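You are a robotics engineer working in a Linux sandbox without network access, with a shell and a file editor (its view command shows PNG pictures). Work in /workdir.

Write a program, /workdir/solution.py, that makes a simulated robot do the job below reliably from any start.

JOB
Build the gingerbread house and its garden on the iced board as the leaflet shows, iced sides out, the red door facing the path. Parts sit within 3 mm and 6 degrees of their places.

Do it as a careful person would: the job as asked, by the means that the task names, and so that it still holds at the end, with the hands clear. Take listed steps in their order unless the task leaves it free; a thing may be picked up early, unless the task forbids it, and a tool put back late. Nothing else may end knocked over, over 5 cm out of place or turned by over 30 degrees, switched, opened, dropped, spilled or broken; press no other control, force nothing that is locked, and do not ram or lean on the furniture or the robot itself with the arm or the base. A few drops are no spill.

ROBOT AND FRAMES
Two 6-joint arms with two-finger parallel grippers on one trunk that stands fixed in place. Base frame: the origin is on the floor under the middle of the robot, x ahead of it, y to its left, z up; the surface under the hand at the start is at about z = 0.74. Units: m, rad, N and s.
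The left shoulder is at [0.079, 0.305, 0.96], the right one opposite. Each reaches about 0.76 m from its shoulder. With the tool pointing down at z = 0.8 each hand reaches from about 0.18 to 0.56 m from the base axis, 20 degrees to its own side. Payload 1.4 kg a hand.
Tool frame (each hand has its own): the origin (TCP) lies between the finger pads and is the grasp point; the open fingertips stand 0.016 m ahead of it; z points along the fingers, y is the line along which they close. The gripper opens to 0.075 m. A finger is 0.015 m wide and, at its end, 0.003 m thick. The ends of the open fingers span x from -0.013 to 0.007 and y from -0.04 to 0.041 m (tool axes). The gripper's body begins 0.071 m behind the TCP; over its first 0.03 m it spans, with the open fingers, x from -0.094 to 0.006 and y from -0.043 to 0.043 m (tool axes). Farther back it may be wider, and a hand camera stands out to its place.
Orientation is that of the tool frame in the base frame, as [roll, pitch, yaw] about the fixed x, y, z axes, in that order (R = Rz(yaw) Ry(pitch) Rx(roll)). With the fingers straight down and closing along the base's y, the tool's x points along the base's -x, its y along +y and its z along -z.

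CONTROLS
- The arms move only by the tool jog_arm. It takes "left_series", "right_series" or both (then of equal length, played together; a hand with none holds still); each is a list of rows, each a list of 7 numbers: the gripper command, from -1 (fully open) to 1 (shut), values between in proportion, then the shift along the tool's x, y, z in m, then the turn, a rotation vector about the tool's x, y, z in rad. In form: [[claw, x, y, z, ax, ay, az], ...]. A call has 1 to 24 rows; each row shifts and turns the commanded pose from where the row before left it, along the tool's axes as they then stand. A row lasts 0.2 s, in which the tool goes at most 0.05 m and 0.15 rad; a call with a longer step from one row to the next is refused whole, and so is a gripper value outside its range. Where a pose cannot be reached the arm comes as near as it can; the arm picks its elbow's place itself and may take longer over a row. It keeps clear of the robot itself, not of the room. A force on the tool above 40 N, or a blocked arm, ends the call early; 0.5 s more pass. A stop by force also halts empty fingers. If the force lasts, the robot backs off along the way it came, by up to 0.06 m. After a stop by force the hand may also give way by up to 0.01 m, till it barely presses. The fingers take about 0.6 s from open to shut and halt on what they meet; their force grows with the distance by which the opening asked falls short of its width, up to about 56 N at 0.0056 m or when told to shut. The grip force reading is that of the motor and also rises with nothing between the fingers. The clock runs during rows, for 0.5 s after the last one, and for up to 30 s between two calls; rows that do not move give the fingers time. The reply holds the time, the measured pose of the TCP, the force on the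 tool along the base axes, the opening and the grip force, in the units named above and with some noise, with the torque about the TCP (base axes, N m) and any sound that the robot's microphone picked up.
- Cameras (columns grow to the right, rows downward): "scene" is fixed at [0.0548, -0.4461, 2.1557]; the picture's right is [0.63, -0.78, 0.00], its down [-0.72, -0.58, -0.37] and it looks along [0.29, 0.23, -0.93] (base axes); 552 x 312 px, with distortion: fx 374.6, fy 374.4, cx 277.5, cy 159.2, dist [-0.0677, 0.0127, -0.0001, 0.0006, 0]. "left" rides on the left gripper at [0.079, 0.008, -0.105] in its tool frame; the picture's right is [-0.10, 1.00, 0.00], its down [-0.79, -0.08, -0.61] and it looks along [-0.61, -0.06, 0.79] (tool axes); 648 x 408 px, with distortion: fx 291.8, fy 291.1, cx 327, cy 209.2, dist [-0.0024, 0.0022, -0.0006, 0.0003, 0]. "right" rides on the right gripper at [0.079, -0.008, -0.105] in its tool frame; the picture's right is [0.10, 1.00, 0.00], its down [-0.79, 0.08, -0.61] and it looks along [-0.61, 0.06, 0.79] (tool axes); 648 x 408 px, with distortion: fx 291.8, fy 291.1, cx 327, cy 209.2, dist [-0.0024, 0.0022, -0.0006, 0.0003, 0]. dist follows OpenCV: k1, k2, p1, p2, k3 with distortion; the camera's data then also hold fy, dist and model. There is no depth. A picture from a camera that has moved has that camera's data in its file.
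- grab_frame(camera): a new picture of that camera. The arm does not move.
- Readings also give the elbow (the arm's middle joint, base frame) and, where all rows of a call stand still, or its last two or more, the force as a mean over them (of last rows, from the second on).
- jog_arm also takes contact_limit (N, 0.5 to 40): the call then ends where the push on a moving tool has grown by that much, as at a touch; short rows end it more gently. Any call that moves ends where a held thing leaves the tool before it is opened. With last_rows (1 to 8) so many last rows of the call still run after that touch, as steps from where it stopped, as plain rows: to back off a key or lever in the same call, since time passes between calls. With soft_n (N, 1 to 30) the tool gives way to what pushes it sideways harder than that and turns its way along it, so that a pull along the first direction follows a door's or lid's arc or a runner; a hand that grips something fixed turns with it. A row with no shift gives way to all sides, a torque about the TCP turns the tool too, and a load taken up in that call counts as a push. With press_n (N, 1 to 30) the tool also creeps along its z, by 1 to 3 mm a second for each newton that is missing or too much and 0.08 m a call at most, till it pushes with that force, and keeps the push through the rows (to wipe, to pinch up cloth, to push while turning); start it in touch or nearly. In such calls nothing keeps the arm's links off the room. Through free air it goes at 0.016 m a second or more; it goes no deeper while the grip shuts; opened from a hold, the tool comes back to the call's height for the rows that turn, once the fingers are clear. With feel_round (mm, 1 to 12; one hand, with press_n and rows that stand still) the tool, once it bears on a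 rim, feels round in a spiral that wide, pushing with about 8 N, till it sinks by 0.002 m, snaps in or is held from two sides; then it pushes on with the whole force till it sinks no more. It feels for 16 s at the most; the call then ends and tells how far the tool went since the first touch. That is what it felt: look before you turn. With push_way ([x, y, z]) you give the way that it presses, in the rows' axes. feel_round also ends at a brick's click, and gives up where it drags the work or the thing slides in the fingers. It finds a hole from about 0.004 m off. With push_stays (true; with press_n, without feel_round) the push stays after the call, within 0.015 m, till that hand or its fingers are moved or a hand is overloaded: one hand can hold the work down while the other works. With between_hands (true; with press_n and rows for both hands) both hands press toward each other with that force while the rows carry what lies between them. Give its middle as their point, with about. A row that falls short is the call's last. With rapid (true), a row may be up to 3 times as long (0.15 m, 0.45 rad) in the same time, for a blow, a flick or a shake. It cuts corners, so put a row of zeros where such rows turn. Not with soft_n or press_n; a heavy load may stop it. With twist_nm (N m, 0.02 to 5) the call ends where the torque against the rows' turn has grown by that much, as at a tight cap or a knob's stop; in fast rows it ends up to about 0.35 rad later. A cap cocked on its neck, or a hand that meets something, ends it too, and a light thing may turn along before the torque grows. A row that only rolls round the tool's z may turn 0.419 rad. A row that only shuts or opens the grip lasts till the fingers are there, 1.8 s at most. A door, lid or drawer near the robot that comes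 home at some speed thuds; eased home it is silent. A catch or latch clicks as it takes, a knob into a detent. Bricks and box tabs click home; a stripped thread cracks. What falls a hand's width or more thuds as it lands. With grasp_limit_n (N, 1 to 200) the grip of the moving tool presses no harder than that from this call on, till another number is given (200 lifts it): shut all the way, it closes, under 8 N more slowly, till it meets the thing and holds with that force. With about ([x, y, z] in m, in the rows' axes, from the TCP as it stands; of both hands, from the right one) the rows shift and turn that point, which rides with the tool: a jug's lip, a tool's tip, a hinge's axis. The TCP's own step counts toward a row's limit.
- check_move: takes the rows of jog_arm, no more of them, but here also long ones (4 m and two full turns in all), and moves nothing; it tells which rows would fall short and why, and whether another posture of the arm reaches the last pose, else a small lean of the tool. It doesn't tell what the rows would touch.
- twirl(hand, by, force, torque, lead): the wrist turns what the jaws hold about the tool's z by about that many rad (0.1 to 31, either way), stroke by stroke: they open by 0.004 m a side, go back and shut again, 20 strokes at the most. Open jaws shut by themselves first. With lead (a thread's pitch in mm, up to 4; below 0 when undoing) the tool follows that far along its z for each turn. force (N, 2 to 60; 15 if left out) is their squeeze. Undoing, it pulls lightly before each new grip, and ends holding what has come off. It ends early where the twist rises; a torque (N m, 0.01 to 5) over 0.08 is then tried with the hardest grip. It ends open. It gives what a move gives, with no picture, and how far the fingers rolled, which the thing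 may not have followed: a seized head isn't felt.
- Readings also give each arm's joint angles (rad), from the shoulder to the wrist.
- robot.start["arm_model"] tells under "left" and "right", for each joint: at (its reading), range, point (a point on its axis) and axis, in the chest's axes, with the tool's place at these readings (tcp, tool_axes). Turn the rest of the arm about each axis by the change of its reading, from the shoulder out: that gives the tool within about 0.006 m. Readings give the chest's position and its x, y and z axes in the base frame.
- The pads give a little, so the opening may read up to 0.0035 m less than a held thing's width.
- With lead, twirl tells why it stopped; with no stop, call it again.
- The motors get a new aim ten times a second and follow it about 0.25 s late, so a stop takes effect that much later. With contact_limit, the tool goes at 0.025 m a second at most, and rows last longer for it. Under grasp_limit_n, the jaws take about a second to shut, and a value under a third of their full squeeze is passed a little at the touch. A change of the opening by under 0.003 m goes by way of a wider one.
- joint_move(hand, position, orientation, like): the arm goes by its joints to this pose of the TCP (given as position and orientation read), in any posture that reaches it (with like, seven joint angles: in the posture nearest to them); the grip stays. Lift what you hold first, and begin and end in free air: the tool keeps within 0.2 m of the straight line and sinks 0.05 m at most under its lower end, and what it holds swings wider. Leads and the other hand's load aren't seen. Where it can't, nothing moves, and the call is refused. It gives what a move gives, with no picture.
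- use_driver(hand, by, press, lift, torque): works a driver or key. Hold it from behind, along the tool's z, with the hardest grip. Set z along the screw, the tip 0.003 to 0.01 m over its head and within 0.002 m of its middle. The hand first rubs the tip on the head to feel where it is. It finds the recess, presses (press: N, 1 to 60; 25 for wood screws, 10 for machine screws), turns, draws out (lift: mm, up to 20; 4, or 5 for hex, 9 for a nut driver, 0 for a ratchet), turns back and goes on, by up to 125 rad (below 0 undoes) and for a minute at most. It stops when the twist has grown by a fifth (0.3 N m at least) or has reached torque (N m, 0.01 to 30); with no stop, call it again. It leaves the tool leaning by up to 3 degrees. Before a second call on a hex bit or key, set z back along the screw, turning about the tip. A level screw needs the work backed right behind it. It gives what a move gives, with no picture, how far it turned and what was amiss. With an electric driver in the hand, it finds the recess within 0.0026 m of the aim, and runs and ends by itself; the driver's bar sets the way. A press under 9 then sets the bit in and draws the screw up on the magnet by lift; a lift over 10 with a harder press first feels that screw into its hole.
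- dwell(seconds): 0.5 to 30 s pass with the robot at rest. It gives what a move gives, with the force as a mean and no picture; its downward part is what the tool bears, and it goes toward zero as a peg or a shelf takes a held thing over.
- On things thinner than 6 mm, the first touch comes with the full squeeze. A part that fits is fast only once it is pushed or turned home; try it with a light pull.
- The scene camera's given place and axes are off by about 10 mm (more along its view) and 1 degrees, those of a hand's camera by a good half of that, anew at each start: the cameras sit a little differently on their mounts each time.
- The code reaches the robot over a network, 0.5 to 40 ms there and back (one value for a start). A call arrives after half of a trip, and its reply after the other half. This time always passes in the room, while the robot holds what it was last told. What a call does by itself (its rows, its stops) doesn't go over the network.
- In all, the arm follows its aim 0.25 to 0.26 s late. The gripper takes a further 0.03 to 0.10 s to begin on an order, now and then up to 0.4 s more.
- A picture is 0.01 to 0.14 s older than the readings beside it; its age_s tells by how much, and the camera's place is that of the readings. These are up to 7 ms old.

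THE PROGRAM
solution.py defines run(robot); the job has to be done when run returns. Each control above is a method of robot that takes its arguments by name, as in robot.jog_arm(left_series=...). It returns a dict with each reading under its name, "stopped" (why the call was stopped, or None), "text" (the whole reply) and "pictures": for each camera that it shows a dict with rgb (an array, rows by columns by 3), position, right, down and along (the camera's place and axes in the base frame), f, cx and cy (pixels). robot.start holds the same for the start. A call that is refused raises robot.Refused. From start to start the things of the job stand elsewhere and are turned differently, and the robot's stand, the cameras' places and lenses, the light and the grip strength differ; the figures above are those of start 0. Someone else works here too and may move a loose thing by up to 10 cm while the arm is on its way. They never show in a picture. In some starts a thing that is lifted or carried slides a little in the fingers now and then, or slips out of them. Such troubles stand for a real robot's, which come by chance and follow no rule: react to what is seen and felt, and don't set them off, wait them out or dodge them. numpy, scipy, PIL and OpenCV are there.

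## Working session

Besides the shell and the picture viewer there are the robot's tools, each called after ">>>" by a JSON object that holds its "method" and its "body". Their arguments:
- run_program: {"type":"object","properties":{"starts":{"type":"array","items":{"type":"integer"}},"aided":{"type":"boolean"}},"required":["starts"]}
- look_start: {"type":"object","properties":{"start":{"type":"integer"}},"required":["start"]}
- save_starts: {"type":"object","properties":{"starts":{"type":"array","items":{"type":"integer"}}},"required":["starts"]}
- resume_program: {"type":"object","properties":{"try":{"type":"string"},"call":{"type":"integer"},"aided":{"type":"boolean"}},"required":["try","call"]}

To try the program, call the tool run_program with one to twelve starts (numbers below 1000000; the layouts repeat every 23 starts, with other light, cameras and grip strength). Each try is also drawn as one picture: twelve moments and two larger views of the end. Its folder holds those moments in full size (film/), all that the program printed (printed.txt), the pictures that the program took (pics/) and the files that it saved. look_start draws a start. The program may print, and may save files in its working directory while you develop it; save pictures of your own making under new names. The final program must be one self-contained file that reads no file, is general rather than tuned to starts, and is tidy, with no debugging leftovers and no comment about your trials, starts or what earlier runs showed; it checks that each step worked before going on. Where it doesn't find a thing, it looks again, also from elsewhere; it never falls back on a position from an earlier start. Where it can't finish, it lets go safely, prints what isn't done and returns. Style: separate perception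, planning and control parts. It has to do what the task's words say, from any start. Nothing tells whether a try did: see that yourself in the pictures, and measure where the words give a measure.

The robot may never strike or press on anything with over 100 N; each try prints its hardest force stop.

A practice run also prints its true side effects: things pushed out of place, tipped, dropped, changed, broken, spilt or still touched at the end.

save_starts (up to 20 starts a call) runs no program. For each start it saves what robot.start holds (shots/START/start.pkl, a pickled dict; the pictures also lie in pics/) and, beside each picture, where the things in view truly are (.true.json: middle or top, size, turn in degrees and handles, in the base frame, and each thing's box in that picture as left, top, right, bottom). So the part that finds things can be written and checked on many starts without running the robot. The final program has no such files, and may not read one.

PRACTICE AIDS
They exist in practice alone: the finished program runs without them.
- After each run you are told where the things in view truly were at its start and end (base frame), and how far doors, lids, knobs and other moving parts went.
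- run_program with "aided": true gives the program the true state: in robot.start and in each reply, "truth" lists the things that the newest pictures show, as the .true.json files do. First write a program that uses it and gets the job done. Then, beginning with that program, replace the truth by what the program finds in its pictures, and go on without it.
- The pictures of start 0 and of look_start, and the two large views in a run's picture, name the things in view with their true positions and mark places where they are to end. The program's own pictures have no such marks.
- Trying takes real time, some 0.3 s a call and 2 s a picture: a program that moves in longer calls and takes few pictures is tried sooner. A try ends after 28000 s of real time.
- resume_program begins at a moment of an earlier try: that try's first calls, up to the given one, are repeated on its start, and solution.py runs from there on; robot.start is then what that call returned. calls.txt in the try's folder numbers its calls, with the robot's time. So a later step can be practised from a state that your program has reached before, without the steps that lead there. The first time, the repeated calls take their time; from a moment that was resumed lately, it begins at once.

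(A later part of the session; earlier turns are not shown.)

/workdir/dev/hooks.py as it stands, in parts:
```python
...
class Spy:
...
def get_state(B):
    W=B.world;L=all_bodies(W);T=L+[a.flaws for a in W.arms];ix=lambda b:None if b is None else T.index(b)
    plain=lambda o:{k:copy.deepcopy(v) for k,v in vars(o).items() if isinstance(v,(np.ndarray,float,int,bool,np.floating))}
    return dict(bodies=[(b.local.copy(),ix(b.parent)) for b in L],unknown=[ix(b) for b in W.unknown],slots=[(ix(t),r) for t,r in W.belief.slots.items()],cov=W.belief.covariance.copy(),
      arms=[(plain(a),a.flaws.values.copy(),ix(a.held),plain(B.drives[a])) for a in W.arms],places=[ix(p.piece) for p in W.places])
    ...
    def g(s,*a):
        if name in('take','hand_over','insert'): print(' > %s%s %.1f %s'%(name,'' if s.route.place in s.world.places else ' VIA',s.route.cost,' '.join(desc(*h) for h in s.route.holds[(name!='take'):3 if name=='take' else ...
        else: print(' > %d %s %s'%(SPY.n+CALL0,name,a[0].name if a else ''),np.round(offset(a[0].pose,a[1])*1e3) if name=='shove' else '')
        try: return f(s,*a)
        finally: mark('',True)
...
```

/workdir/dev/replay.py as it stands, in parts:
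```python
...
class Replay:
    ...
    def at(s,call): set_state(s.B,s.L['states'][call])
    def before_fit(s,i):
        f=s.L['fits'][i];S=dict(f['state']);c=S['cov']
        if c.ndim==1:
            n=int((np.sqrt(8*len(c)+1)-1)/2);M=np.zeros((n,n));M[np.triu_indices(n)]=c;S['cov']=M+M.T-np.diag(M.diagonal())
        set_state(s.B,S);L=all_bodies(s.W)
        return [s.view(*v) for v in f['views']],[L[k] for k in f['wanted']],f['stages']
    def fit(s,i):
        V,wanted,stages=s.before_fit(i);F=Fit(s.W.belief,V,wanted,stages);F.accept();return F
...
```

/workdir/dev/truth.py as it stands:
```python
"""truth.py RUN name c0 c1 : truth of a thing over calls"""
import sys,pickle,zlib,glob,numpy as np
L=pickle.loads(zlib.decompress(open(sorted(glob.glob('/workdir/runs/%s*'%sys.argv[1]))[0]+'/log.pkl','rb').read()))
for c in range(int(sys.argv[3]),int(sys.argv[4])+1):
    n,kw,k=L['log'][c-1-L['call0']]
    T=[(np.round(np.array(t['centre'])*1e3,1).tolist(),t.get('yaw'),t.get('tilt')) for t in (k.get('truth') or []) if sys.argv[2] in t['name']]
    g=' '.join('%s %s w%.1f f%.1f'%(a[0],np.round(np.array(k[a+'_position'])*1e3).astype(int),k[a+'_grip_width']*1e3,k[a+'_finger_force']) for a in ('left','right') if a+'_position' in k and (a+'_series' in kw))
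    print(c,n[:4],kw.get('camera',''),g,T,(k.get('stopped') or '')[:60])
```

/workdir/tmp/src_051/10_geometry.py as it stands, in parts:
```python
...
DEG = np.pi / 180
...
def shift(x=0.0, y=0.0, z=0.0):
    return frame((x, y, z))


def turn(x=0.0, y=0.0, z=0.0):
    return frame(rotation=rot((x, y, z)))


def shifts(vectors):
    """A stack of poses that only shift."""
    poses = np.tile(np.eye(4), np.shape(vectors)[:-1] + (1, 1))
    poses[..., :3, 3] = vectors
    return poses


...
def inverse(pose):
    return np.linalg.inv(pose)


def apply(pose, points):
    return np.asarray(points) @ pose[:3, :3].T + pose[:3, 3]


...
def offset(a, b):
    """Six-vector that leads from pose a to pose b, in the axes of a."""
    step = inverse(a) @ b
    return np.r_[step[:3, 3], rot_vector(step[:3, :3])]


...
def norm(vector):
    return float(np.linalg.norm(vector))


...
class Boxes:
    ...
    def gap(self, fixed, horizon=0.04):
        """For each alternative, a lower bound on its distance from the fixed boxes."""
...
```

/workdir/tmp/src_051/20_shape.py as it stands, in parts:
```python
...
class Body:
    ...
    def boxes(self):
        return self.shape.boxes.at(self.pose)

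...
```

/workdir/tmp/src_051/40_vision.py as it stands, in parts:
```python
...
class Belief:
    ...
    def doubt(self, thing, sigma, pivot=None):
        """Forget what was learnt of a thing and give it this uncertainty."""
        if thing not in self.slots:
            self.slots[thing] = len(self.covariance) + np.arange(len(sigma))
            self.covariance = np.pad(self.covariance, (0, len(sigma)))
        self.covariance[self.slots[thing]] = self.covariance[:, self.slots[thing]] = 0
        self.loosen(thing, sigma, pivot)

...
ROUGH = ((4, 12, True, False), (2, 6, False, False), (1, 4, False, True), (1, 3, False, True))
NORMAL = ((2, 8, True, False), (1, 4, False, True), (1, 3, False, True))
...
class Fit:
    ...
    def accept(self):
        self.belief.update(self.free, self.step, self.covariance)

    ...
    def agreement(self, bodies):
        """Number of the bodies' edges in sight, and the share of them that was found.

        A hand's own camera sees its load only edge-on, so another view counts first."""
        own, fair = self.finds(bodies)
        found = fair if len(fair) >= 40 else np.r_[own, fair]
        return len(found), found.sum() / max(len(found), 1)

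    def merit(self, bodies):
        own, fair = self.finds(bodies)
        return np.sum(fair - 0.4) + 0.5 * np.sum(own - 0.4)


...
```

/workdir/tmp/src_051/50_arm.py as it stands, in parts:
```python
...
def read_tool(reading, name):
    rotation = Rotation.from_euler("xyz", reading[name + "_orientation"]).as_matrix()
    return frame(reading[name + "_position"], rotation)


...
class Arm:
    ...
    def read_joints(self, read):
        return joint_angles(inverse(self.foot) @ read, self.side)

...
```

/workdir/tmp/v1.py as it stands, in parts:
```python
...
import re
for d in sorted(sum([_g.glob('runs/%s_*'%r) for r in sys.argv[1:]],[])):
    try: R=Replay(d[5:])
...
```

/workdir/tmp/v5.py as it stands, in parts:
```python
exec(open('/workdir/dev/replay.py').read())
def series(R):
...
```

View /workdir/tmp/a.png

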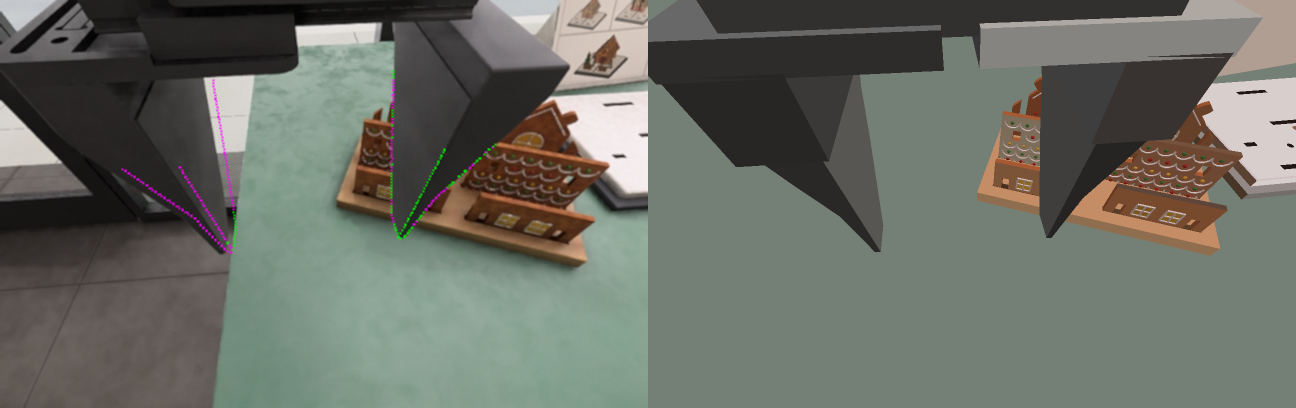

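```bash
cd /workdir && cat > tmp/v6.py <<'E'
exec(open('/workdir/dev/replay.py').read())
TIPS=np.array([(0,.0375,.014),(0,-.0375,.014)])
for d in sorted(sum([_g.glob('runs/%s_*'%r) for r in sys.argv[1:]],[])):
    R=Replay(d[5:]);W=R.W;S0=get_state(R.B);R.at(sorted(R.L['states'])[-1]);final={a.name:a.camera.local.copy() for a in W.arms}
    line=d[5:]
    for a in W.arms:
        seen=set();line+=' | '+a.name[0]
        def err(M):
            u=[apply(inverse(m),TIPS) for m in (M,final[a.name])];return np.abs(u[0][:,:2]/u[0][:,2:]-u[1][:,:2]/u[1][:,2:]).max()*291
        line+=' raw %.0f'%err(a.mount)
        for i,f in enumerate(R.L['fits'][:14]):
            c,cam=f['views'][0]
            if cam!=a.name or c in seen or len(seen)>2: continue
            V,_,_=R.before_fit(i)
            if a.opening<0.07: continue
            seen.add(c);a.camera.local=a.mount.copy();W.belief.doubt(a.camera,(0.003,0.003,0.005,0.007,0.007,0.007))
            F=R.B.eyes.fit(V,a.fingers,NORMAL);sh=[F.agreement([x])[1] for x in a.fingers];F.accept()
            line+=' %.2f/%.2f e%.1f'%(*sh,err(a.camera.local))
    print(line.replace(' 0.',' .').replace('/0.','/.'))
E
python3 tmp/v6.py 049 053 051
```

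```text
049_start23 | l raw 19 .32/.62 e1.5 .94/.98 e0.4 .43/.97 e0.6 | r raw 16 .90/.91 e0.8 .77/.90 e0.9 .81/.88 e0.9
049_start24 | l raw 20 .28/.27 e13.1 .23/.39 e9.7 .22/.39 e11.1 | r raw 10 .91/.93 e0.4 .81/.87 e0.4 .86/.97 e0.5
049_start27 | l raw 8 .71/.83 e0.6 .93/.85 e0.9 .69/.85 e1.1 | r raw 22 .30/.32 e18.5 .31/.48 e23.9 .27/.43 e20.3
049_start29 | l raw 16 .80/.88 e0.3 .81/.62 e1.7 .69/.81 e0.6 | r raw 11 .83/.90 e0.3 .62/.97 e0.6 .83/.89 e0.4
049_start30 | l raw 9 .91/.95 e0.5 .86/.98 e0.6 .64/.97 e1.4 | r raw 6 .77/.93 e0.3 .78/.85 e0.3 .84/.92 e0.3
049_start32 | l raw 12 .91/.95 e0.5 .88/.94 e0.9 | r raw 7 .87/.90 e0.8
049_start33 | l raw 7 .84/.73 e0.4 | r raw 11 .74/.97 e0.1 .56/.85 e0.3
049_start40 | l raw 3 .77/.82 e1.0 .85/.83 e0.7 .73/.91 e1.1 | r raw 13 .76/.86 e0.5 .77/.89 e0.3 .69/.95 e0.3
049_start42 | l raw 16 1.00/.57 e1.3 .98/.67 e2.1 .93/.69 e1.2 | r raw 7 .79/.86 e1.1 1.00/.94 e1.2 .86/.93 e1.0
049_start43 | l raw 8 .93/.90 e0.7 .97/.96 e1.1 | r raw 4 .84/.96 e0.7 .77/.97 e0.6 .87/.95 e0.5
049_start49 | l raw 8 .97/.83 e0.7 .88/.80 e1.0 .87/.75 e1.4 | r raw 20 .21/.39 e18.6 .58/.89 e0.5 .66/.89 e1.4
049_start62 | l raw 10 .91/.72 e0.3 .97/.81 e0.3 .89/.87 e0.3 | r raw 8 .81/.83 e0.3 .90/.88 e0.5 .88/.84 e0.5
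051_start1 | l raw 19 .85/.90 e0.6 .87/1.00 e0.6 .48/.38 e9.2 | r raw 9 .82/.79 e0.6 .83/.86 e0.7 .85/.88 e1.0
051_start11 | l raw 10 .80/.80 e0.6 .77/.91 e0.6 .86/.92 e0.9 | r raw 7 .79/.73 e0.5 .67/.88 e0.5 .86/.77 e0.7
051_start12 | l raw 4 .92/.86 e0.3 .98/.84 e0.4 .95/.90 e0.5 | r raw 13 .92/.86 e0.4 .87/.95 e0.4 .94/.89 e0.6
051_start13 | l raw 13 .79/.91 e0.6 .96/.80 e0.8 .94/.99 e0.7 | r raw 5 .81/.74 e0.3 .86/.96 e0.5 .91/.85 e0.5
051_start16 | l raw 9 .93/.51 e1.2 .88/.82 e0.7 .92/.85 e1.2 | r raw 6 .82/.88 e0.5 .77/.76 e0.2 .72/.82 e0.2
051_start17 | l raw 10 .95/.79 e0.4 .95/.86 e1.0 .82/.88 e0.3 | r raw 3 .91/.96 e0.5 .74/.91 e0.5 .74/.94 e0.5
051_start19 | l raw 2 .80/.94 e0.9 .95/.92 e1.1 .84/.92 e1.0 | r raw 6 .86/.90 e0.4 .85/.96 e0.3 .94/.96 e0.2
051_start2 | l raw 7 .93/.73 e1.0 .98/.83 e0.7 .92/.92 e1.0 | r raw 8 .76/.97 e0.4 .68/.96 e0.4 .74/.91 e0.3
051_start3 | l raw 14 .90/.77 e0.7 .87/.99 e0.7 .79/.90 e0.9 | r raw 13 .80/.72 e0.3 .95/.92 e0.6 .71/.77 e0.3
051_start5 | l raw 7 .83/.93 e0.6 .92/.92 e0.7 .83/.94 e0.9 | r raw 2 .88/.74 e0.5 .87/.86 e0.7 .84/.88 e0.6
051_start7 | l raw 15 .84/.91 e0.6 .79/.94 e0.7 .82/.94 e0.9 | r raw 8 .87/.77 e0.7 .79/.86 e0.7 .94/.80 e0.8
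051_start8 | l raw 15 .81/.82 e0.9 .76/.94 e1.2 .74/.99 e1.1 | r raw 11 .68/.80 e1.0 .71/.98 e0.3
053_start69 | l raw 7 .87/.55 e0.6 | r raw 23 .62/.29 e6.3 .05/.32 e13.0
053_start70 | l raw 7 .85/.94 e0.9 .89/.94 e1.1 .78/.87 e1.7 | r raw 3 .78/.87 e0.3 .76/.96 e0.5 .85/.95 e0.4
053_start73 | l raw 6 .97/.94 e0.6 .96/.84 e0.6 .75/.84 e1.7 | r raw 15 .90/.99 e0.4 .92/.97 e0.2 .98/.88 e0.6
053_start75 | l raw 11 .81/.91 e0.5 .83/.91 e0.7 .67/.96 e0.8 | r raw 12 .89/.84 e0.3 .73/.98 e0.7 .79/.89 e0.6
053_start78 | l raw 6 .85/.94 e0.3 | r raw 6 .83/.66 e0.3
053_start80 | l raw 14 .98/.92 e0.5 .98/.91 e1.0 .99/.84 e1.5 | r raw 3 .85/.91 e0.5 .54/.87 e0.6 .85/.97 e0.3
053_start83 | l raw 13 .80/.90 e1.2 .96/.98 e1.4 .65/.94 e1.5 | r raw 17 .99/.90 e1.1 .99/1.00 e1.1 .93/.81 e1.1
053_start84 | l raw 7 .92/.61 e1.3 .97/.77 e1.1 .91/.58 e1.6 | r raw 10 .84/.71 e0.5 .76/.85 e0.4 .86/.97 e0.7
053_start85 | l raw 14 .09/.65 e4.9 .08/.89 e5.2 .01/.88 e9.5 | r raw 3 .79/.82 e0.3 .90/.81 e0.6 .88/.84 e0.4
053_start87 | l raw 5 .88/.81 e0.8 .92/.82 e0.8 .70/.96 e1.0 | r raw 8 .79/.95 e0.5 .71/.83 e0.4 .81/.92 e0.7
053_start90 | l raw 13 .81/.93 e0.9 .97/.74 e0.7 .69/.87 e0.8 | r raw 7 .81/.80 e0.3 .89/.98 e0.3 .88/.76 e0.3
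053_start91 | l raw 2 .76/.84 e0.4 .97/.83 e0.3 .65/.94 e0.3 | r raw 8 .92/.88 e0.5 .91/.94 e0.9 .94/.92 e0.6
```

```bash
cd /workdir && cat > tmp/v7.py <<'E'
exec(open('/workdir/dev/replay.py').read())
TIPS=np.array([(0,.0375,.014),(0,-.0375,.014)])
SIG=np.array((0.003,0.003,0.005,0.007,0.007,0.007))
for d in sorted(sum([_g.glob('runs/%s_*'%r) for r in sys.argv[1:]],[])):
    R=Replay(d[5:]);W=R.W;R.at(sorted(R.L['states'])[-1]);final={a.name:a.camera.local.copy() for a in W.arms}
    line=''
    for a in W.arms:
        def err(M):
            u=[apply(inverse(m),TIPS) for m in (M,final[a.name])];return np.abs(u[0][:,:2]/u[0][:,2:]-u[1][:,:2]/u[1][:,2:]).max()*291
        i=next(i for i,f in enumerate(R.L['fits']) if f['views'][0]==(0,a.name))
        res=[]
        for st,M in [(ROUGH,a.mount)]+[(NORMAL,a.mount@shift(x,y,z)) for x,y,z in [(0,0,0)]+list(itertools.product((-.004,.004),(-.004,.004),(-.006,.006)))]:
            V,_,_=R.before_fit(i);a.camera.local=M.copy()
            F=R.B.eyes.fit(V,a.fingers,st);sh=[F.agreement([x])[1] for x in a.fingers];m=F.merit(a.fingers);F.accept();res.append((m,sh,err(a.camera.local)))
        b=max(res[1:]);
        if res[0][2]>1.5 or b[2]>1.5 or res[1][2]>1.5 or min(b[1])<.6: line+=' %s raw %.0f rough %.2f/%.2f e%.1f multi %.2f/%.2f e%.1f n%d'%(a.name[0],err(a.mount),*res[0][1],res[0][2],*b[1],b[2],sum(r[2]<1.6 for r in res[1:]))
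    if line: print(d[5:],line)
E
time python3 tmp/v7.py 049 053 051
```

```text
049_start24  l raw 20 rough 0.77/0.93 e12.6 multi 0.76/0.94 e12.7 n0
049_start27  r raw 22 rough 0.81/1.00 e1.4 multi 0.87/1.00 e1.3 n2
049_start49  r raw 20 rough 0.84/0.83 e0.3 multi 0.84/0.74 e0.5 n2
051_start16  l raw 9 rough 0.92/0.52 e1.3 multi 0.92/0.53 e1.0 n5
053_start69  l raw 7 rough 0.86/0.55 e0.6 multi 0.93/0.55 e1.2 n7 r raw 23 rough 1.00/0.94 e1.5 multi 1.00/0.94 e1.7 n0
053_start85  l raw 14 rough 0.65/0.65 e1.7 multi 0.62/0.64 e1.8 n0
real	3m7.554s
user	3m9.025s
sys	0m1.254s
```

```bash
cd /workdir && cat > tmp/v8.py <<'E'
exec(open('/workdir/dev/replay.py').read())
for d in sorted(sum([_g.glob('runs/%s_*'%r) for r in sys.argv[1:]],[])):
    R=Replay(d[5:]);W=R.W;R.at(sorted(R.L['states'])[-1])
    t=next((t for _,_,k in R.L['log'] for t in (k.get('truth') or []) if 'leaflet' in t['name']),None)
    P=shifts(np.array(t['centre']))@turn(z=t['yaw']*DEG)@turn(x=-27*DEG)@shift(z=-0.146,y=-0.002)
    bx=W.leaflet.shape.boxes.at(P);g=[]
    for a in W.arms:
        Q=np.array([a.read_joints(read_tool(k,a.name)) for n,kw,k in R.L['log'] if n=='jog_arm'])
        g.append(a.boxes(Q,0.05,load=False).gap(bx,0.2).min())
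    rel=offset(W.board.pose,P)
    print(d[9:],'UNK' if W.leaflet in W.unknown else 'e%.0f'%(norm((W.leaflet.pose-P)[:3,3])*1e3),'gap %.0f'%(min(g)*1e3),'foot',np.round(P[:2,3],2),t['yaw'],'rel',np.round(rel[:2],2),end=' | ')
print(t)
E
python3 tmp/v8.py 053 051
```

```text
start1 e21 gap 109 foot [ 0.71 -0.23] -89.0 rel [0.18 0.21] | start11 e54 gap 114 foot [ 0.72 -0.12] -91.0 rel [0.16 0.23] | start12 e53 gap 64 foot [ 0.7  -0.33] -88.0 rel [0.29 0.19] | start13 e36 gap 106 foot [ 0.71 -0.26] -91.0 rel [0.22 0.22] | start16 e12 gap 84 foot [ 0.76 -0.29] -85.0 rel [0.15 0.18] | start17 e32 gap 119 foot [ 0.74 -0.32] -93.0 rel [0.21 0.18] | start19 e30 gap 91 foot [ 0.74 -0.29] -92.0 rel [0.24 0.18] | start2 e63 gap 130 foot [ 0.72 -0.34] -93.0 rel [0.24 0.21] | start3 e69 gap 103 foot [ 0.77 -0.1 ] -88.0 rel [0.09 0.21] | start5 e54 gap 116 foot [ 0.73 -0.14] -89.0 rel [0.14 0.22] | start7 UNK gap 135 foot [ 0.78 -0.13] -90.0 rel [0.18 0.22] | start8 e72 gap 95 foot [ 0.72 -0.11] -87.0 rel [0.11 0.22] | start69 UNK gap 102 foot [ 0.73 -0.35] -87.0 rel [0.19 0.22] | start70 e32 gap 112 foot [ 0.71 -0.23] -89.0 rel [0.18 0.21] | start73 e72 gap 122 foot [ 0.72 -0.26] -91.0 rel [0.11 0.22] | start75 UNK gap 127 foot [ 0.73 -0.24] -88.0 rel [0.24 0.23] | start78 UNK gap 62 foot [ 0.7  -0.24] -88.0 rel [0.24 0.2 ] | start80 UNK gap 122 foot [ 0.72 -0.12] -91.0 rel [0.17 0.22] | start83 e23 gap 68 foot [ 0.68 -0.28] -87.0 rel [0.23 0.17] | start84 e62 gap 123 foot [ 0.73 -0.27] -88.0 rel [0.22 0.23] | start85 e20 gap 68 foot [ 0.76 -0.29] -85.0 rel [0.15 0.18] | start87 e59 gap 110 foot [ 0.72 -0.27] -91.0 rel [0.21 0.21] | start90 e33 gap 116 foot [ 0.71 -0.29] -92.0 rel [0.24 0.22] | start91 e38 gap 96 foot [ 0.73 -0.36] -88.0 rel [0.26 0.23] | {'name': 'gingerbread leaflet',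 'centre': [0.797, -0.358, 0.873], 'size': [0.42, 0.193, 0.265], 'yaw': -88.0, 'tilt': 0, 'foot_top_z': [0.74, 1.005]}
```

```bash
cd /workdir && for s in 051_start7 053_start69 053_start75 053_start78 053_start80; do grep "leaflet" runs/$s/notes.txt | cut -c1-110; echo; done; sed -n '/^class Ground/,/^class Surprise/p' src/40_vision.py
```

```text
REJ   fit3 R 0s: leaflet 118/0.43 | scene camera 1.2/2, leaflet 52.8/38
REJ   fit4 R 0s: leaflet 117/0.44 | scene camera 1.0/2, leaflet 58.1/38
REJ   fit5 R 0s: leaflet 119/0.43 | scene camera 0.8/2, leaflet 60.7/38
REJ   fit12 R 11s: leaflet 119/0.40 | leaflet 53.8/36
REJ   fit13 R 11s: leaflet 117/0.40 | leaflet 58.6/34
REJ   fit14 R 11s: leaflet 117/0.40 | leaflet 58.6/34

REJ   fit5 R 0s: leaflet 182/0.13 | leaflet 20.0/71
REJ   fit6 R 0s: leaflet 185/0.14 | scene camera 0.8/1, leaflet 27.1/69
REJ   fit7 R 0s: leaflet 182/0.10 | scene camera 1.5/3, leaflet 52.0/73
REJ   fit18 R 16s: leaflet 177/0.09 | leaflet 17.9/61
REJ   fit19 R 16s: leaflet 181/0.09 | leaflet 26.2/139
REJ   fit20 R 16s: leaflet 180/0.09 | leaflet 51.5/57

REJ   fit3 R 0s: leaflet 191/0.32 | scene camera 0.8/2, leaflet 27.2/96
REJ   fit4 R 0s: leaflet 191/0.33 | leaflet 32.2/96
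REJ   fit5 R 0s: leaflet 199/0.18 | scene camera 1.2/2, leaflet 19.3/155
REJ   fit12 R 11s: leaflet 61/0.00 | leaflet 3.1/1
REJ   fit13 R 11s: leaflet 56/0.00 | leaflet 24.4/11
REJ   fit14 R 11s: leaflet 53/0.00 | leaflet 22.2/44

REJ   fit6 R 0s: leaflet 100/0.27 | scene camera 2.1/0, leaflet 24.5/51
REJ   fit7 R 0s: leaflet 99/0.26 | scene camera 1.4/3, leaflet 47.0/70
REJ   fit8 R 0s: leaflet 112/0.07 | leaflet 22.1/21
REJ   fit18 R 14s: leaflet 70/0.19 | scene camera 0.7/0, leaflet 16.7/46
REJ   fit19 R 14s: leaflet 70/0.11 | leaflet 6.9/40
REJ   fit20 R 14s: leaflet 108/0.06 | scene camera 0.8/1, leaflet 25.5/48

REJ   fit3 R 0s: leaflet 145/0.19 | leaflet 4.4/5
REJ   fit5 R 0s: leaflet 143/0.05 | scene camera 3.6/1, leaflet 46.3/15
REJ   fit14 R 11s: leaflet 59/0.10 | leaflet 42.3/32

class Ground:
    """A view spread out over the table, for finding things that lie anywhere on it."""

    LOW, HIGH = np.array([0.1, -0.8]), np.array([0.95, 0.8])

    def __init__(self, view, cell):
        self.view, self.cell = view, cell
        grid = self.grid(self.LOW, self.HIGH)
        pixels = view.project(grid).astype(np.float32)
        free = (Drawing(view, 1).faces[::2, ::2] == 0).astype(np.uint8)
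        self.valid = cv2.remap(cv2.erode(free, np.ones((5, 5))), pixels, None,
                               cv2.INTER_NEAREST).astype(np.float32)
        colours = self.features(view.photo, pixels)
        greens = colours[(self.valid > 0) & (colours[..., 0] < -0.12)]
        table = np.median(greens, axis=0) if len(greens) else 0
        self.colours = (colours - table).astype(np.float32) * self.valid[..., None]

    def grid(self, low, high):
        x, y = np.meshgrid(*(np.arange(a, b, self.cell) for a, b in zip(low, high)))
        return np.stack([x, y, np.full(x.shape, TABLE_Z + 0.015)], axis=-1)

    @staticmethod
    def features(picture, pixels):
        flat = cv2.remap(picture, pixels, None, cv2.INTER_LINEAR, borderMode=cv2.BORDER_REPLICATE)
        return hues(cv2.GaussianBlur(flat, (0, 0), 1.0), 0.2)

    def likeness(self, body, members, radius):
        """For each cell, how like the body in its present turn the things there are."""
        middle, eye = body.pose[:3, 3], self.view.camera.pose[:3, 3]
        along = (middle - eye) / norm(middle - eye)
        right = np.cross(along, (0.01, 0, 1))
        right /= norm(right)
        camera = Body("", local=frame(eye, np.c_[right, np.cross(along, right), along]))
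        focus = 45 * norm(middle - eye) / radius
        view = self.view.but(camera=camera, bodies=members, size=(128, 128),
                             lens=np.array([focus, focus, 64, 64]))
        drawing = Drawing(view, 1)
        half = int(radius / self.cell)
        pixels = view.project(self.grid(middle[:2] - half * self.cell,
                                        middle[:2] + (half + 0.5) * self.cell)).astype(np.float32)
        pattern = self.features(drawing.paint(None, False), pixels)
        pattern -= self.features(np.tile(COLOURS[TABLE], (2, 2, 1)), pixels)
        shape = cv2.remap((drawing.faces[::2, ::2] > 0).astype(np.uint8), pixels, None, cv2.INTER_NEAREST)
        mask = cv2.dilate(shape, np.ones((9, 9))).astype(np.float32)

        def overlap(field, kernel):
            return cv2.filter2D(field, -1, kernel.astype(np.float32), borderType=cv2.BORDER_CONSTANT)

        own = np.sum(pattern ** 2, axis=2)
        product = sum(overlap(self.colours[..., c], pattern[..., c]) for c in range(3))
        return 2 * product / (overlap(np.sum(self.colours ** 2, axis=2), mask)
                              + 0.8 * overlap(self.valid, own) + 0.2 * own.sum() + 1e-6)

    def peaks(self, body, members, radius, yaws, count, within=np.inf):
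        """The likeliest poses of the body, turned by one of the yaws and shifted."""
        home, scores = body.local, []
        for yaw in yaws:
            body.local = frame(home[:3, 3], rot((0, 0, yaw)) @ home[:3, :3])
            scores.append(self.likeness(body, members, radius))
        body.local = home
        cells = self.grid(self.LOW, self.HIGH)[..., :2]
        best = np.where(np.linalg.norm(cells - home[:2, 3], axis=2) < within, np.max(scores, axis=0), 0)
        found = []
        for _ in range(count):
            cell = np.unravel_index(best.argmax(), best.shape)
            yaw = yaws[np.argmax([score[cell] for score in scores])]
            found.append((best[cell], frame(np.r_[cells[cell], home[2, 3]], rot((0, 0, yaw)) @ home[:3, :3])))
            best[np.linalg.norm(cells - cells[cell], axis=2) < 0.6 * radius] = 0
        return found

    def candidates(self, body, members, radius, yaws):
        """Search all the table, then again near each find, from where it looks different."""
        home, found = body.local, []
        for _, pose in self.peaks(body, members, radius, yaws[::2], 3):
            body.local = frame(pose[:3, 3], home[:3, :3])
            found += self.peaks(body, members, radius, yaws, 1, 0.6 * radius)
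        body.local = home
        return sorted(found, key=lambda find: -find[0])


@functools.lru_cache(maxsize=None)
def patches(shape):
    """Small patches all over a shape: their middles, their normals times area, their hues in light and shade."""
    extent, parts = np.ptp(shape.corners, axis=0), []
    cell = min(np.sqrt(extent[0] * extent[2] / 130), 0.006)
    size = 4 * int(extent.max() / cell + 3)
    for axes in [turn(x=k * 90 * DEG) for k in range(4)] + [turn(y=k * 90 * DEG) for k in (-1, 1)]:
        camera = Body("", local=shifts(shape.middle) @ axes @ shift(z=-2.0))
        drawing = Drawing(types.SimpleNamespace(
            camera=camera, bodies=[Body("", shape)], size=(size, size),
            lens=np.array([8 / cell, 8 / cell, size / 2, size / 2])), 1)
        (rays, nearness), faces = drawing.rays(), drawing.faces[::2, ::2]
        solid = (faces > 0)[..., None]
        fields = np.dstack([rays / np.maximum(nearness, 0.1)[..., None], COLOURS[drawing.paints[faces]], solid])
        sums = (fields * solid).reshape(size // 4, 4, size // 4, 4, 7).mean(axis=(1, 3)).reshape(-1, 7)
        sums = sums[sums[:, 6] > 0.3]
        means = sums / sums[:, 6:]
        parts.append(np.c_[apply(camera.pose, means[:, :3]), np.outer(sums[:, 6], -axes[:3, 2]) * cell ** 2,
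                           hues(0.65 * means[:, 3:6]), hues(0.3 * means[:, 3:6])])
    return np.split(np.concatenate(parts).astype(np.float32), 4, axis=1)


class Surprise:
```

```bash
cd /workdir && for s in 041_start26 041_start30 041_start45 047_start34 047_start45 048_start35 048_start49; do echo "## $s"; grep -B3 -A2 "slipped out" runs/$s/notes.txt | cut -c1-190 | head -7; done
```

```text
## 041_start26
 > insert 0.8 
  !! call 482 STOPPED stopped in row 5 (left hand): the held thing left the tool; the commanded pose is now the measured one
  !! call 482 heard: thud
Trying again: a piece has slipped out of the fingers.
 > search stick
Trying again: no way to bring the ridge to its place.
## 041_start30
   64 pinch left 67.0 -> 67.1 mm 4.6 N
 > insert 0.1 
  !! call 69 STOPPED stopped in row 15 (left hand): the held thing left the tool; the commanded pose is now the measured one
Trying again: a piece has slipped out of the fingers.
 > search window gable
Trying again: no way to bring the back gable to its place.
## 041_start45
 > take 4.6 r(w11 -12,10 z-5+0-9 y+0-10+0 c1.8)
   298 pinch right 10.8 -> 9.7 mm 55.2 N
  !! call 299 STOPPED stopped in row 5 (right hand): the held thing left the tool; the commanded pose is now the measured one
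Trying again: a piece has slipped out of the fingers.
 > search stick
 > take 3.7 r(w11 21,11 z-3+0-10 y+0-10+0 c2.6)
## 047_start34
 > insert 0.2 
   TRACK FAILED    fit52 N 85l 86r: window gable 129/0.02, panel rack 596/0.65, door gable 36/0.78, roof 162/0.94, roof 715/0.81, wall 138/0.96, wall 493/0.85 | right hand 0.9/1, window gabl
 > take 6.6 l(w7 58,38 z-7+0-7 y+0+10+0 c2.4) r(w67 0,94 z+0+7-7 y+10+0+0 c0.0)
Trying a piece has slipped out of the fingers
Traceback (most recent call last):
  File "solution.py", line 2797, in _run
## 047_start45
   TRACK FAILED    fit50 N 75l 76r: window gable 99/0.06, panel rack 502/0.57, door gable 55/0.76, roof 24/0.83, roof 316/0.83, wall 20/1.00, wall 315/0.90 | right hand 1.3/3, window gable 3
 > take 5.6 l(w7 -53,23 z+7+0-7 y+0-10+0 c1.1) r(w67 0,94 z+0-7-7 y-10+0+0 c0.0)
  !! call 80 left hand out of reach, approached as far as the arm can: row 17 (row 17: joint 4 at its end (1 is at the shoulder); short by 0.014 m and 0.122 rad)
Trying a piece has slipped out of the fingers
Traceback (most recent call last):
  File "solution.py", line 2797, in _run
## 048_start35
 > take 0.7 l(w8 8,59 z-9+0-5 y+0-10+0 c0.3)
 > insert 0.3 
  !! call 800 STOPPED stopped in row 8 (left hand): the held thing left the tool; the commanded pose is now the measured one
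Trying again: a piece has slipped out of the fingers.
 > 800 search cane 
Trying again: the cane is nowhere to be seen.
## 048_start49
 > hand_over 105.1 l(w11 27,0 z-10+0+0 y+0-3+10 c100.8)
  !! call 385 STOPPED stopped in row 9 (right hand): the held thing left the tool; the commanded pose is now the measured one
  !! call 385 heard: thud
Trying again: a piece has slipped out of the fingers.
 > 385 search stick 
Trying again: no way to bring the ridge to its place.
```

```bash
cd /workdir && python3 dev/truth.py 048_start35 cane 795 806 | cut -c1-260; python3 dev/calls.py 048_start35 796 800; echo; python3 dev/truth.py 041_start26 stick 476 488 | cut -c1-220; python3 dev/calls.py 041_start26 478 482; python3 dev/truth.py 041_start45 stick 297 305 | cut -c1-220
```

```text
795 jog_  l [434 -82 835] w22.1 f0.1 [([442.0, -76.0, 792.0], 139.0, 4), ([504.0, -437.0, 784.0], -100.0, 2)] 
796 jog_  l [434 -82 835] w7.8 f9.4 [([442.0, -76.0, 792.0], 138.0, 4), ([504.0, -437.0, 784.0], -100.0, 2)] 
797 jog_  l [430 -76 839] w7.8 f8.6 [([439.0, -74.0, 792.0], 139.0, 11), ([504.0, -437.0, 784.0], -100.0, 2)] 
798 jog_  l [431 -76 840] w7.8 f8.4 [([439.0, -74.0, 792.0], 140.0, 10), ([504.0, -437.0, 784.0], -100.0, 2)] 
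799 jog_  l [431 -76 840] w7.8 f8.6 [([439.0, -74.0, 793.0], 140.0, 10), ([504.0, -437.0, 784.0], -100.0, 2)] 
800 jog_  l [411 -58 889] w5.9 f0.0 [([440.0, -73.0, 792.0], 134.0, 5), ([504.0, -437.0, 784.0], -100.0, 2)] stopped in row 8 (left hand): the held thing left the tool; 
801 jog_  l [ 305  353 1118] w5.9 f0.0 [([440.0, -73.0, 792.0], 134.0, 5), ([504.0, -437.0, 784.0], -100.0, 2)] 
802 jog_  l [ 277  362 1127] w5.9 f0.0 [([440.0, -73.0, 792.0], 134.0, 5), ([504.0, -437.0, 784.0], -100.0, 2)] 
803 jog_  r [ 375 -146  912] w31.7 f0.1 [([440.0, -73.0, 792.0], 134.0, 5), ([504.0, -437.0, 784.0], -100.0, 2)] 
804 jog_  r [ 375 -148  910] w74.6 f0.0 [([440.0, -73.0, 792.0], 134.0, 5), ([504.0, -437.0, 784.0], -100.0, 2)] 
805 grab right  [([440.0, -73.0, 792.0], 134.0, 5), ([504.0, -437.0, 784.0], -100.0, 2)] 
806 jog_  r [335 -81 930] w74.6 f0.0 [([440.0, -73.0, 792.0], 134.0, 5), ([504.0, -437.0, 784.0], -100.0, 2)] 
796 l n2 at 434 -82 835 by 1 1 0 lag -1 -2 0 F 0 0 0 w7.8/9.4
797 l n7 at 430 -76 839 by -5 5 4 lag 6 -10 32 F 4 -3 -5 w7.8/8.6
798 l n4 at 431 -76 840 by 1 0 1 lag 8 -11 36 F 2 -2 -6 w7.8/8.4
799 l n4 at 431 -76 840 by 0 1 0 lag 8 -11 36 F 3 -2 -5 w7.8/8.6
800 l n24 at 411 -58 889 by -20 18 49 lag 37 49 -2 F -1 2 1 w5.9/0.0

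476 jog_  l [341 -82 985] w25.0 f0.0 [([345.0, -104.0, 970.0], 40.0, 69)] 
477 jog_  l [339 -83 985] w25.0 f0.0 [([345.0, -104.0, 970.0], 40.0, 69)] 
478 jog_  l [340 -83 984] w10.7 f3.6 [([345.0, -104.0, 970.0], 40.0, 69)] 
479 jog_  l [340 -83 984] w9.2 f54.2 [([345.0, -104.0, 970.0], 40.0, 69)] 
480 jog_  r [ 351 -132  966] w41.2 f0.1 [([345.0, -104.0, 970.0], 40.0, 69)] 
481 jog_  r [ 343 -161  998] w41.2 f0.1 [([345.0, -104.0, 970.0], 40.0, 69)] 
482 jog_  l [400 -86 973] w8.9 f0.0 [([413.0, -108.0, 746.0], -154.0, 90)] stopped in row 5 (left hand): the held thing left the tool; 
483 jog_  l [ 273  369 1132] w8.9 f0.0 [([413.0, -108.0, 746.0], -154.0, 90)] 
484 jog_  r [ 381 -194  936] w41.2 f0.1 [([413.0, -108.0, 746.0], -154.0, 90)] 
485 jog_  r [ 381 -194  934] w74.9 f0.1 [([413.0, -108.0, 746.0], -154.0, 90)] 
486 grab right  [([413.0, -108.0, 746.0], -154.0, 90)] 
487 jog_  r [ 330 -131  923] w74.9 f0.0 [([413.0, -108.0, 746.0], -154.0, 90)] 
488 grab right  [([413.0, -108.0, 746.0], -154.0, 90)] 
478 l n2 at 340 -83 984 by 0 0 0 lag 0 -1 2 F -1 1 0 w10.7/3.6
479 l n2 at 340 -83 984 by 0 0 0 lag 1 0 2 F -1 1 1 w9.2/54.2
480 r n2 at 351 -132 966 by 1 0 0 lag -1 -1 0 F 0 0 0 w41.2/0.1
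481 r n8 at 343 -161 998 by -8 -29 33 lag -1 -1 7 F 0 0 -2 w41.2/0.1
482 l n19 at 400 -86 973 by 60 -3 -12 lag 164 86 -38 F 2 0 0 w8.9/0.0
297 jog_  r [ 587 -420  786] w10.8 f2.8 [([581.0, -426.0, 771.0], -22.0, 90)] 
298 jog_  r [ 587 -421  788] w9.7 f55.2 [([581.0, -426.0, 773.0], -23.0, 90)] 
299 jog_  r [ 586 -420  801] w8.5 f0.1 [([581.0, -426.0, 771.0], -24.0, 90)] stopped in row 5 (right hand): the held thing left the tool;
300 jog_  r [ 475 -389  937] w8.5 f0.0 [([581.0, -426.0, 771.0], -24.0, 90)] 
301 jog_  r [ 465 -386  941] w8.5 f0.1 [([581.0, -426.0, 771.0], -24.0, 90)] 
302 jog_  r [ 465 -386  937] w75.1 f0.0 [([581.0, -426.0, 771.0], -24.0, 90)] 
303 grab right  [([581.0, -426.0, 771.0], -24.0, 90)] 
304 jog_  r [ 558 -453  837] w75.1 f0.1 [([581.0, -426.0, 771.0], -24.0, 90)] 
305 jog_  r [ 559 -452  835] w0.0 f40.4 [([581.0, -426.0, 771.0], -24.0, 90)] 
```

```bash
cd /workdir && cat > tmp/v9.py <<'E'
import pickle,zlib,glob,sys,numpy as np
for d in sorted(sum([glob.glob('runs/%s_*/log.pkl'%r) for r in sys.argv[1:]],[])):
    L=pickle.loads(zlib.decompress(open(d,'rb').read()));J=[(i+1,'left' if 'left_series' in kw else 'right',kw,k) for i,(n,kw,k) in enumerate(L['log']) if n=='jog_arm'];o=[]
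    for j,(c,h,kw,k) in enumerate(J):
        rows=kw[h+'_series'];ask=(1-rows[-1][0])*37.5
        if rows[0][0]!=rows[-1][0] and (abs(ask-8.4)<.1 or abs(ask-4.4)<.1):
            F=[]
            for c2,h2,kw2,k2 in J[j:]:
                if h2==h and kw2[h+'_series'][-1][0]!=rows[-1][0]: break
                F.append((k2[h+'_finger_force'],k2[h+'_grip_width']*1e3))
            F=np.array(F);o.append('%s%d:%.0f>%.0f(%.1f)'%('S' if ask>8 else 'c',c,F[0,0],F[-1,0],F[:,1].mean()))
    print(d[10:-8],*o)
E
python3 tmp/v9.py 053; python3 - <<'E'
import pickle,zlib
for d,cs in (('041_start26',(478,479)),('041_start45',(297,298))):
    L=pickle.loads(zlib.decompress(open('/workdir/runs/%s/log.pkl'%d,'rb').read()))
    for c in cs:
        n,kw,k=L['log'][c-1];print(d,c,[round((1-r[0])*37.5,2) for v in kw.values() if isinstance(v,list) for r in v],{a:b for a,b in kw.items() if not isinstance(b,list)})
E
```

```text
tart69 S429:12>12(10.2) c467:46>46(7.3) c500:46>46(7.1)
tart70 S423:10>9(10.0) c459:25>25(7.8) c495:42>41(7.1) c540:24>25(7.6) c562:42>43(6.9) c583:41>40(6.9)
tart73 S430:12>11(10.1) c468:22>22(7.6) c540:46>46(7.0) c582:46>46(7.3)
tart75 S403:12>17(10.1) c441:28>28(7.4) c485:28>28(7.2) c524:28>28(7.3)
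tart78 S344:12>10(10.2) c380:27>28(7.4) c426:28>27(7.4) c470:28>28(7.4) c514:27>27(7.5)
tart80 S327:30>31(9.7) c359:48>48(7.3) c398:47>47(7.2) c434:48>49(6.8) c480:44>42(7.1)
tart83 S312:11>10(9.7) c342:45>46(6.9) c381:45>45(6.8) c425:45>46(6.8)
tart84 S462:11>11(10.3) c501:22>22(7.5) c538:21>22(7.0) c574:45>44(7.0)
tart85 S495:11>10(10.0) c536:16>16(7.2) c580:18>18(7.2) c658:19>19(7.7) c680:17>17(7.2) c698:18>18(7.5)
tart87 S322:11>11(9.6) c358:47>47(7.1) c391:28>27(7.0) c423:46>47(6.9)
tart90 S297:11>11(10.5) c333:26>26(7.6) c371:26>26(7.1) c408:44>44(7.0)
tart91 S343:10>11(10.3) c376:26>27(7.3) c411:27>27(7.4) c466:27>26(7.3)
041_start26 478 [24.8, 10.4] {}
041_start26 479 [10.4, 9.4] {}
041_start45 297 [24.8, 10.4] {}
041_start45 298 [10.4, 9.4] {}
```

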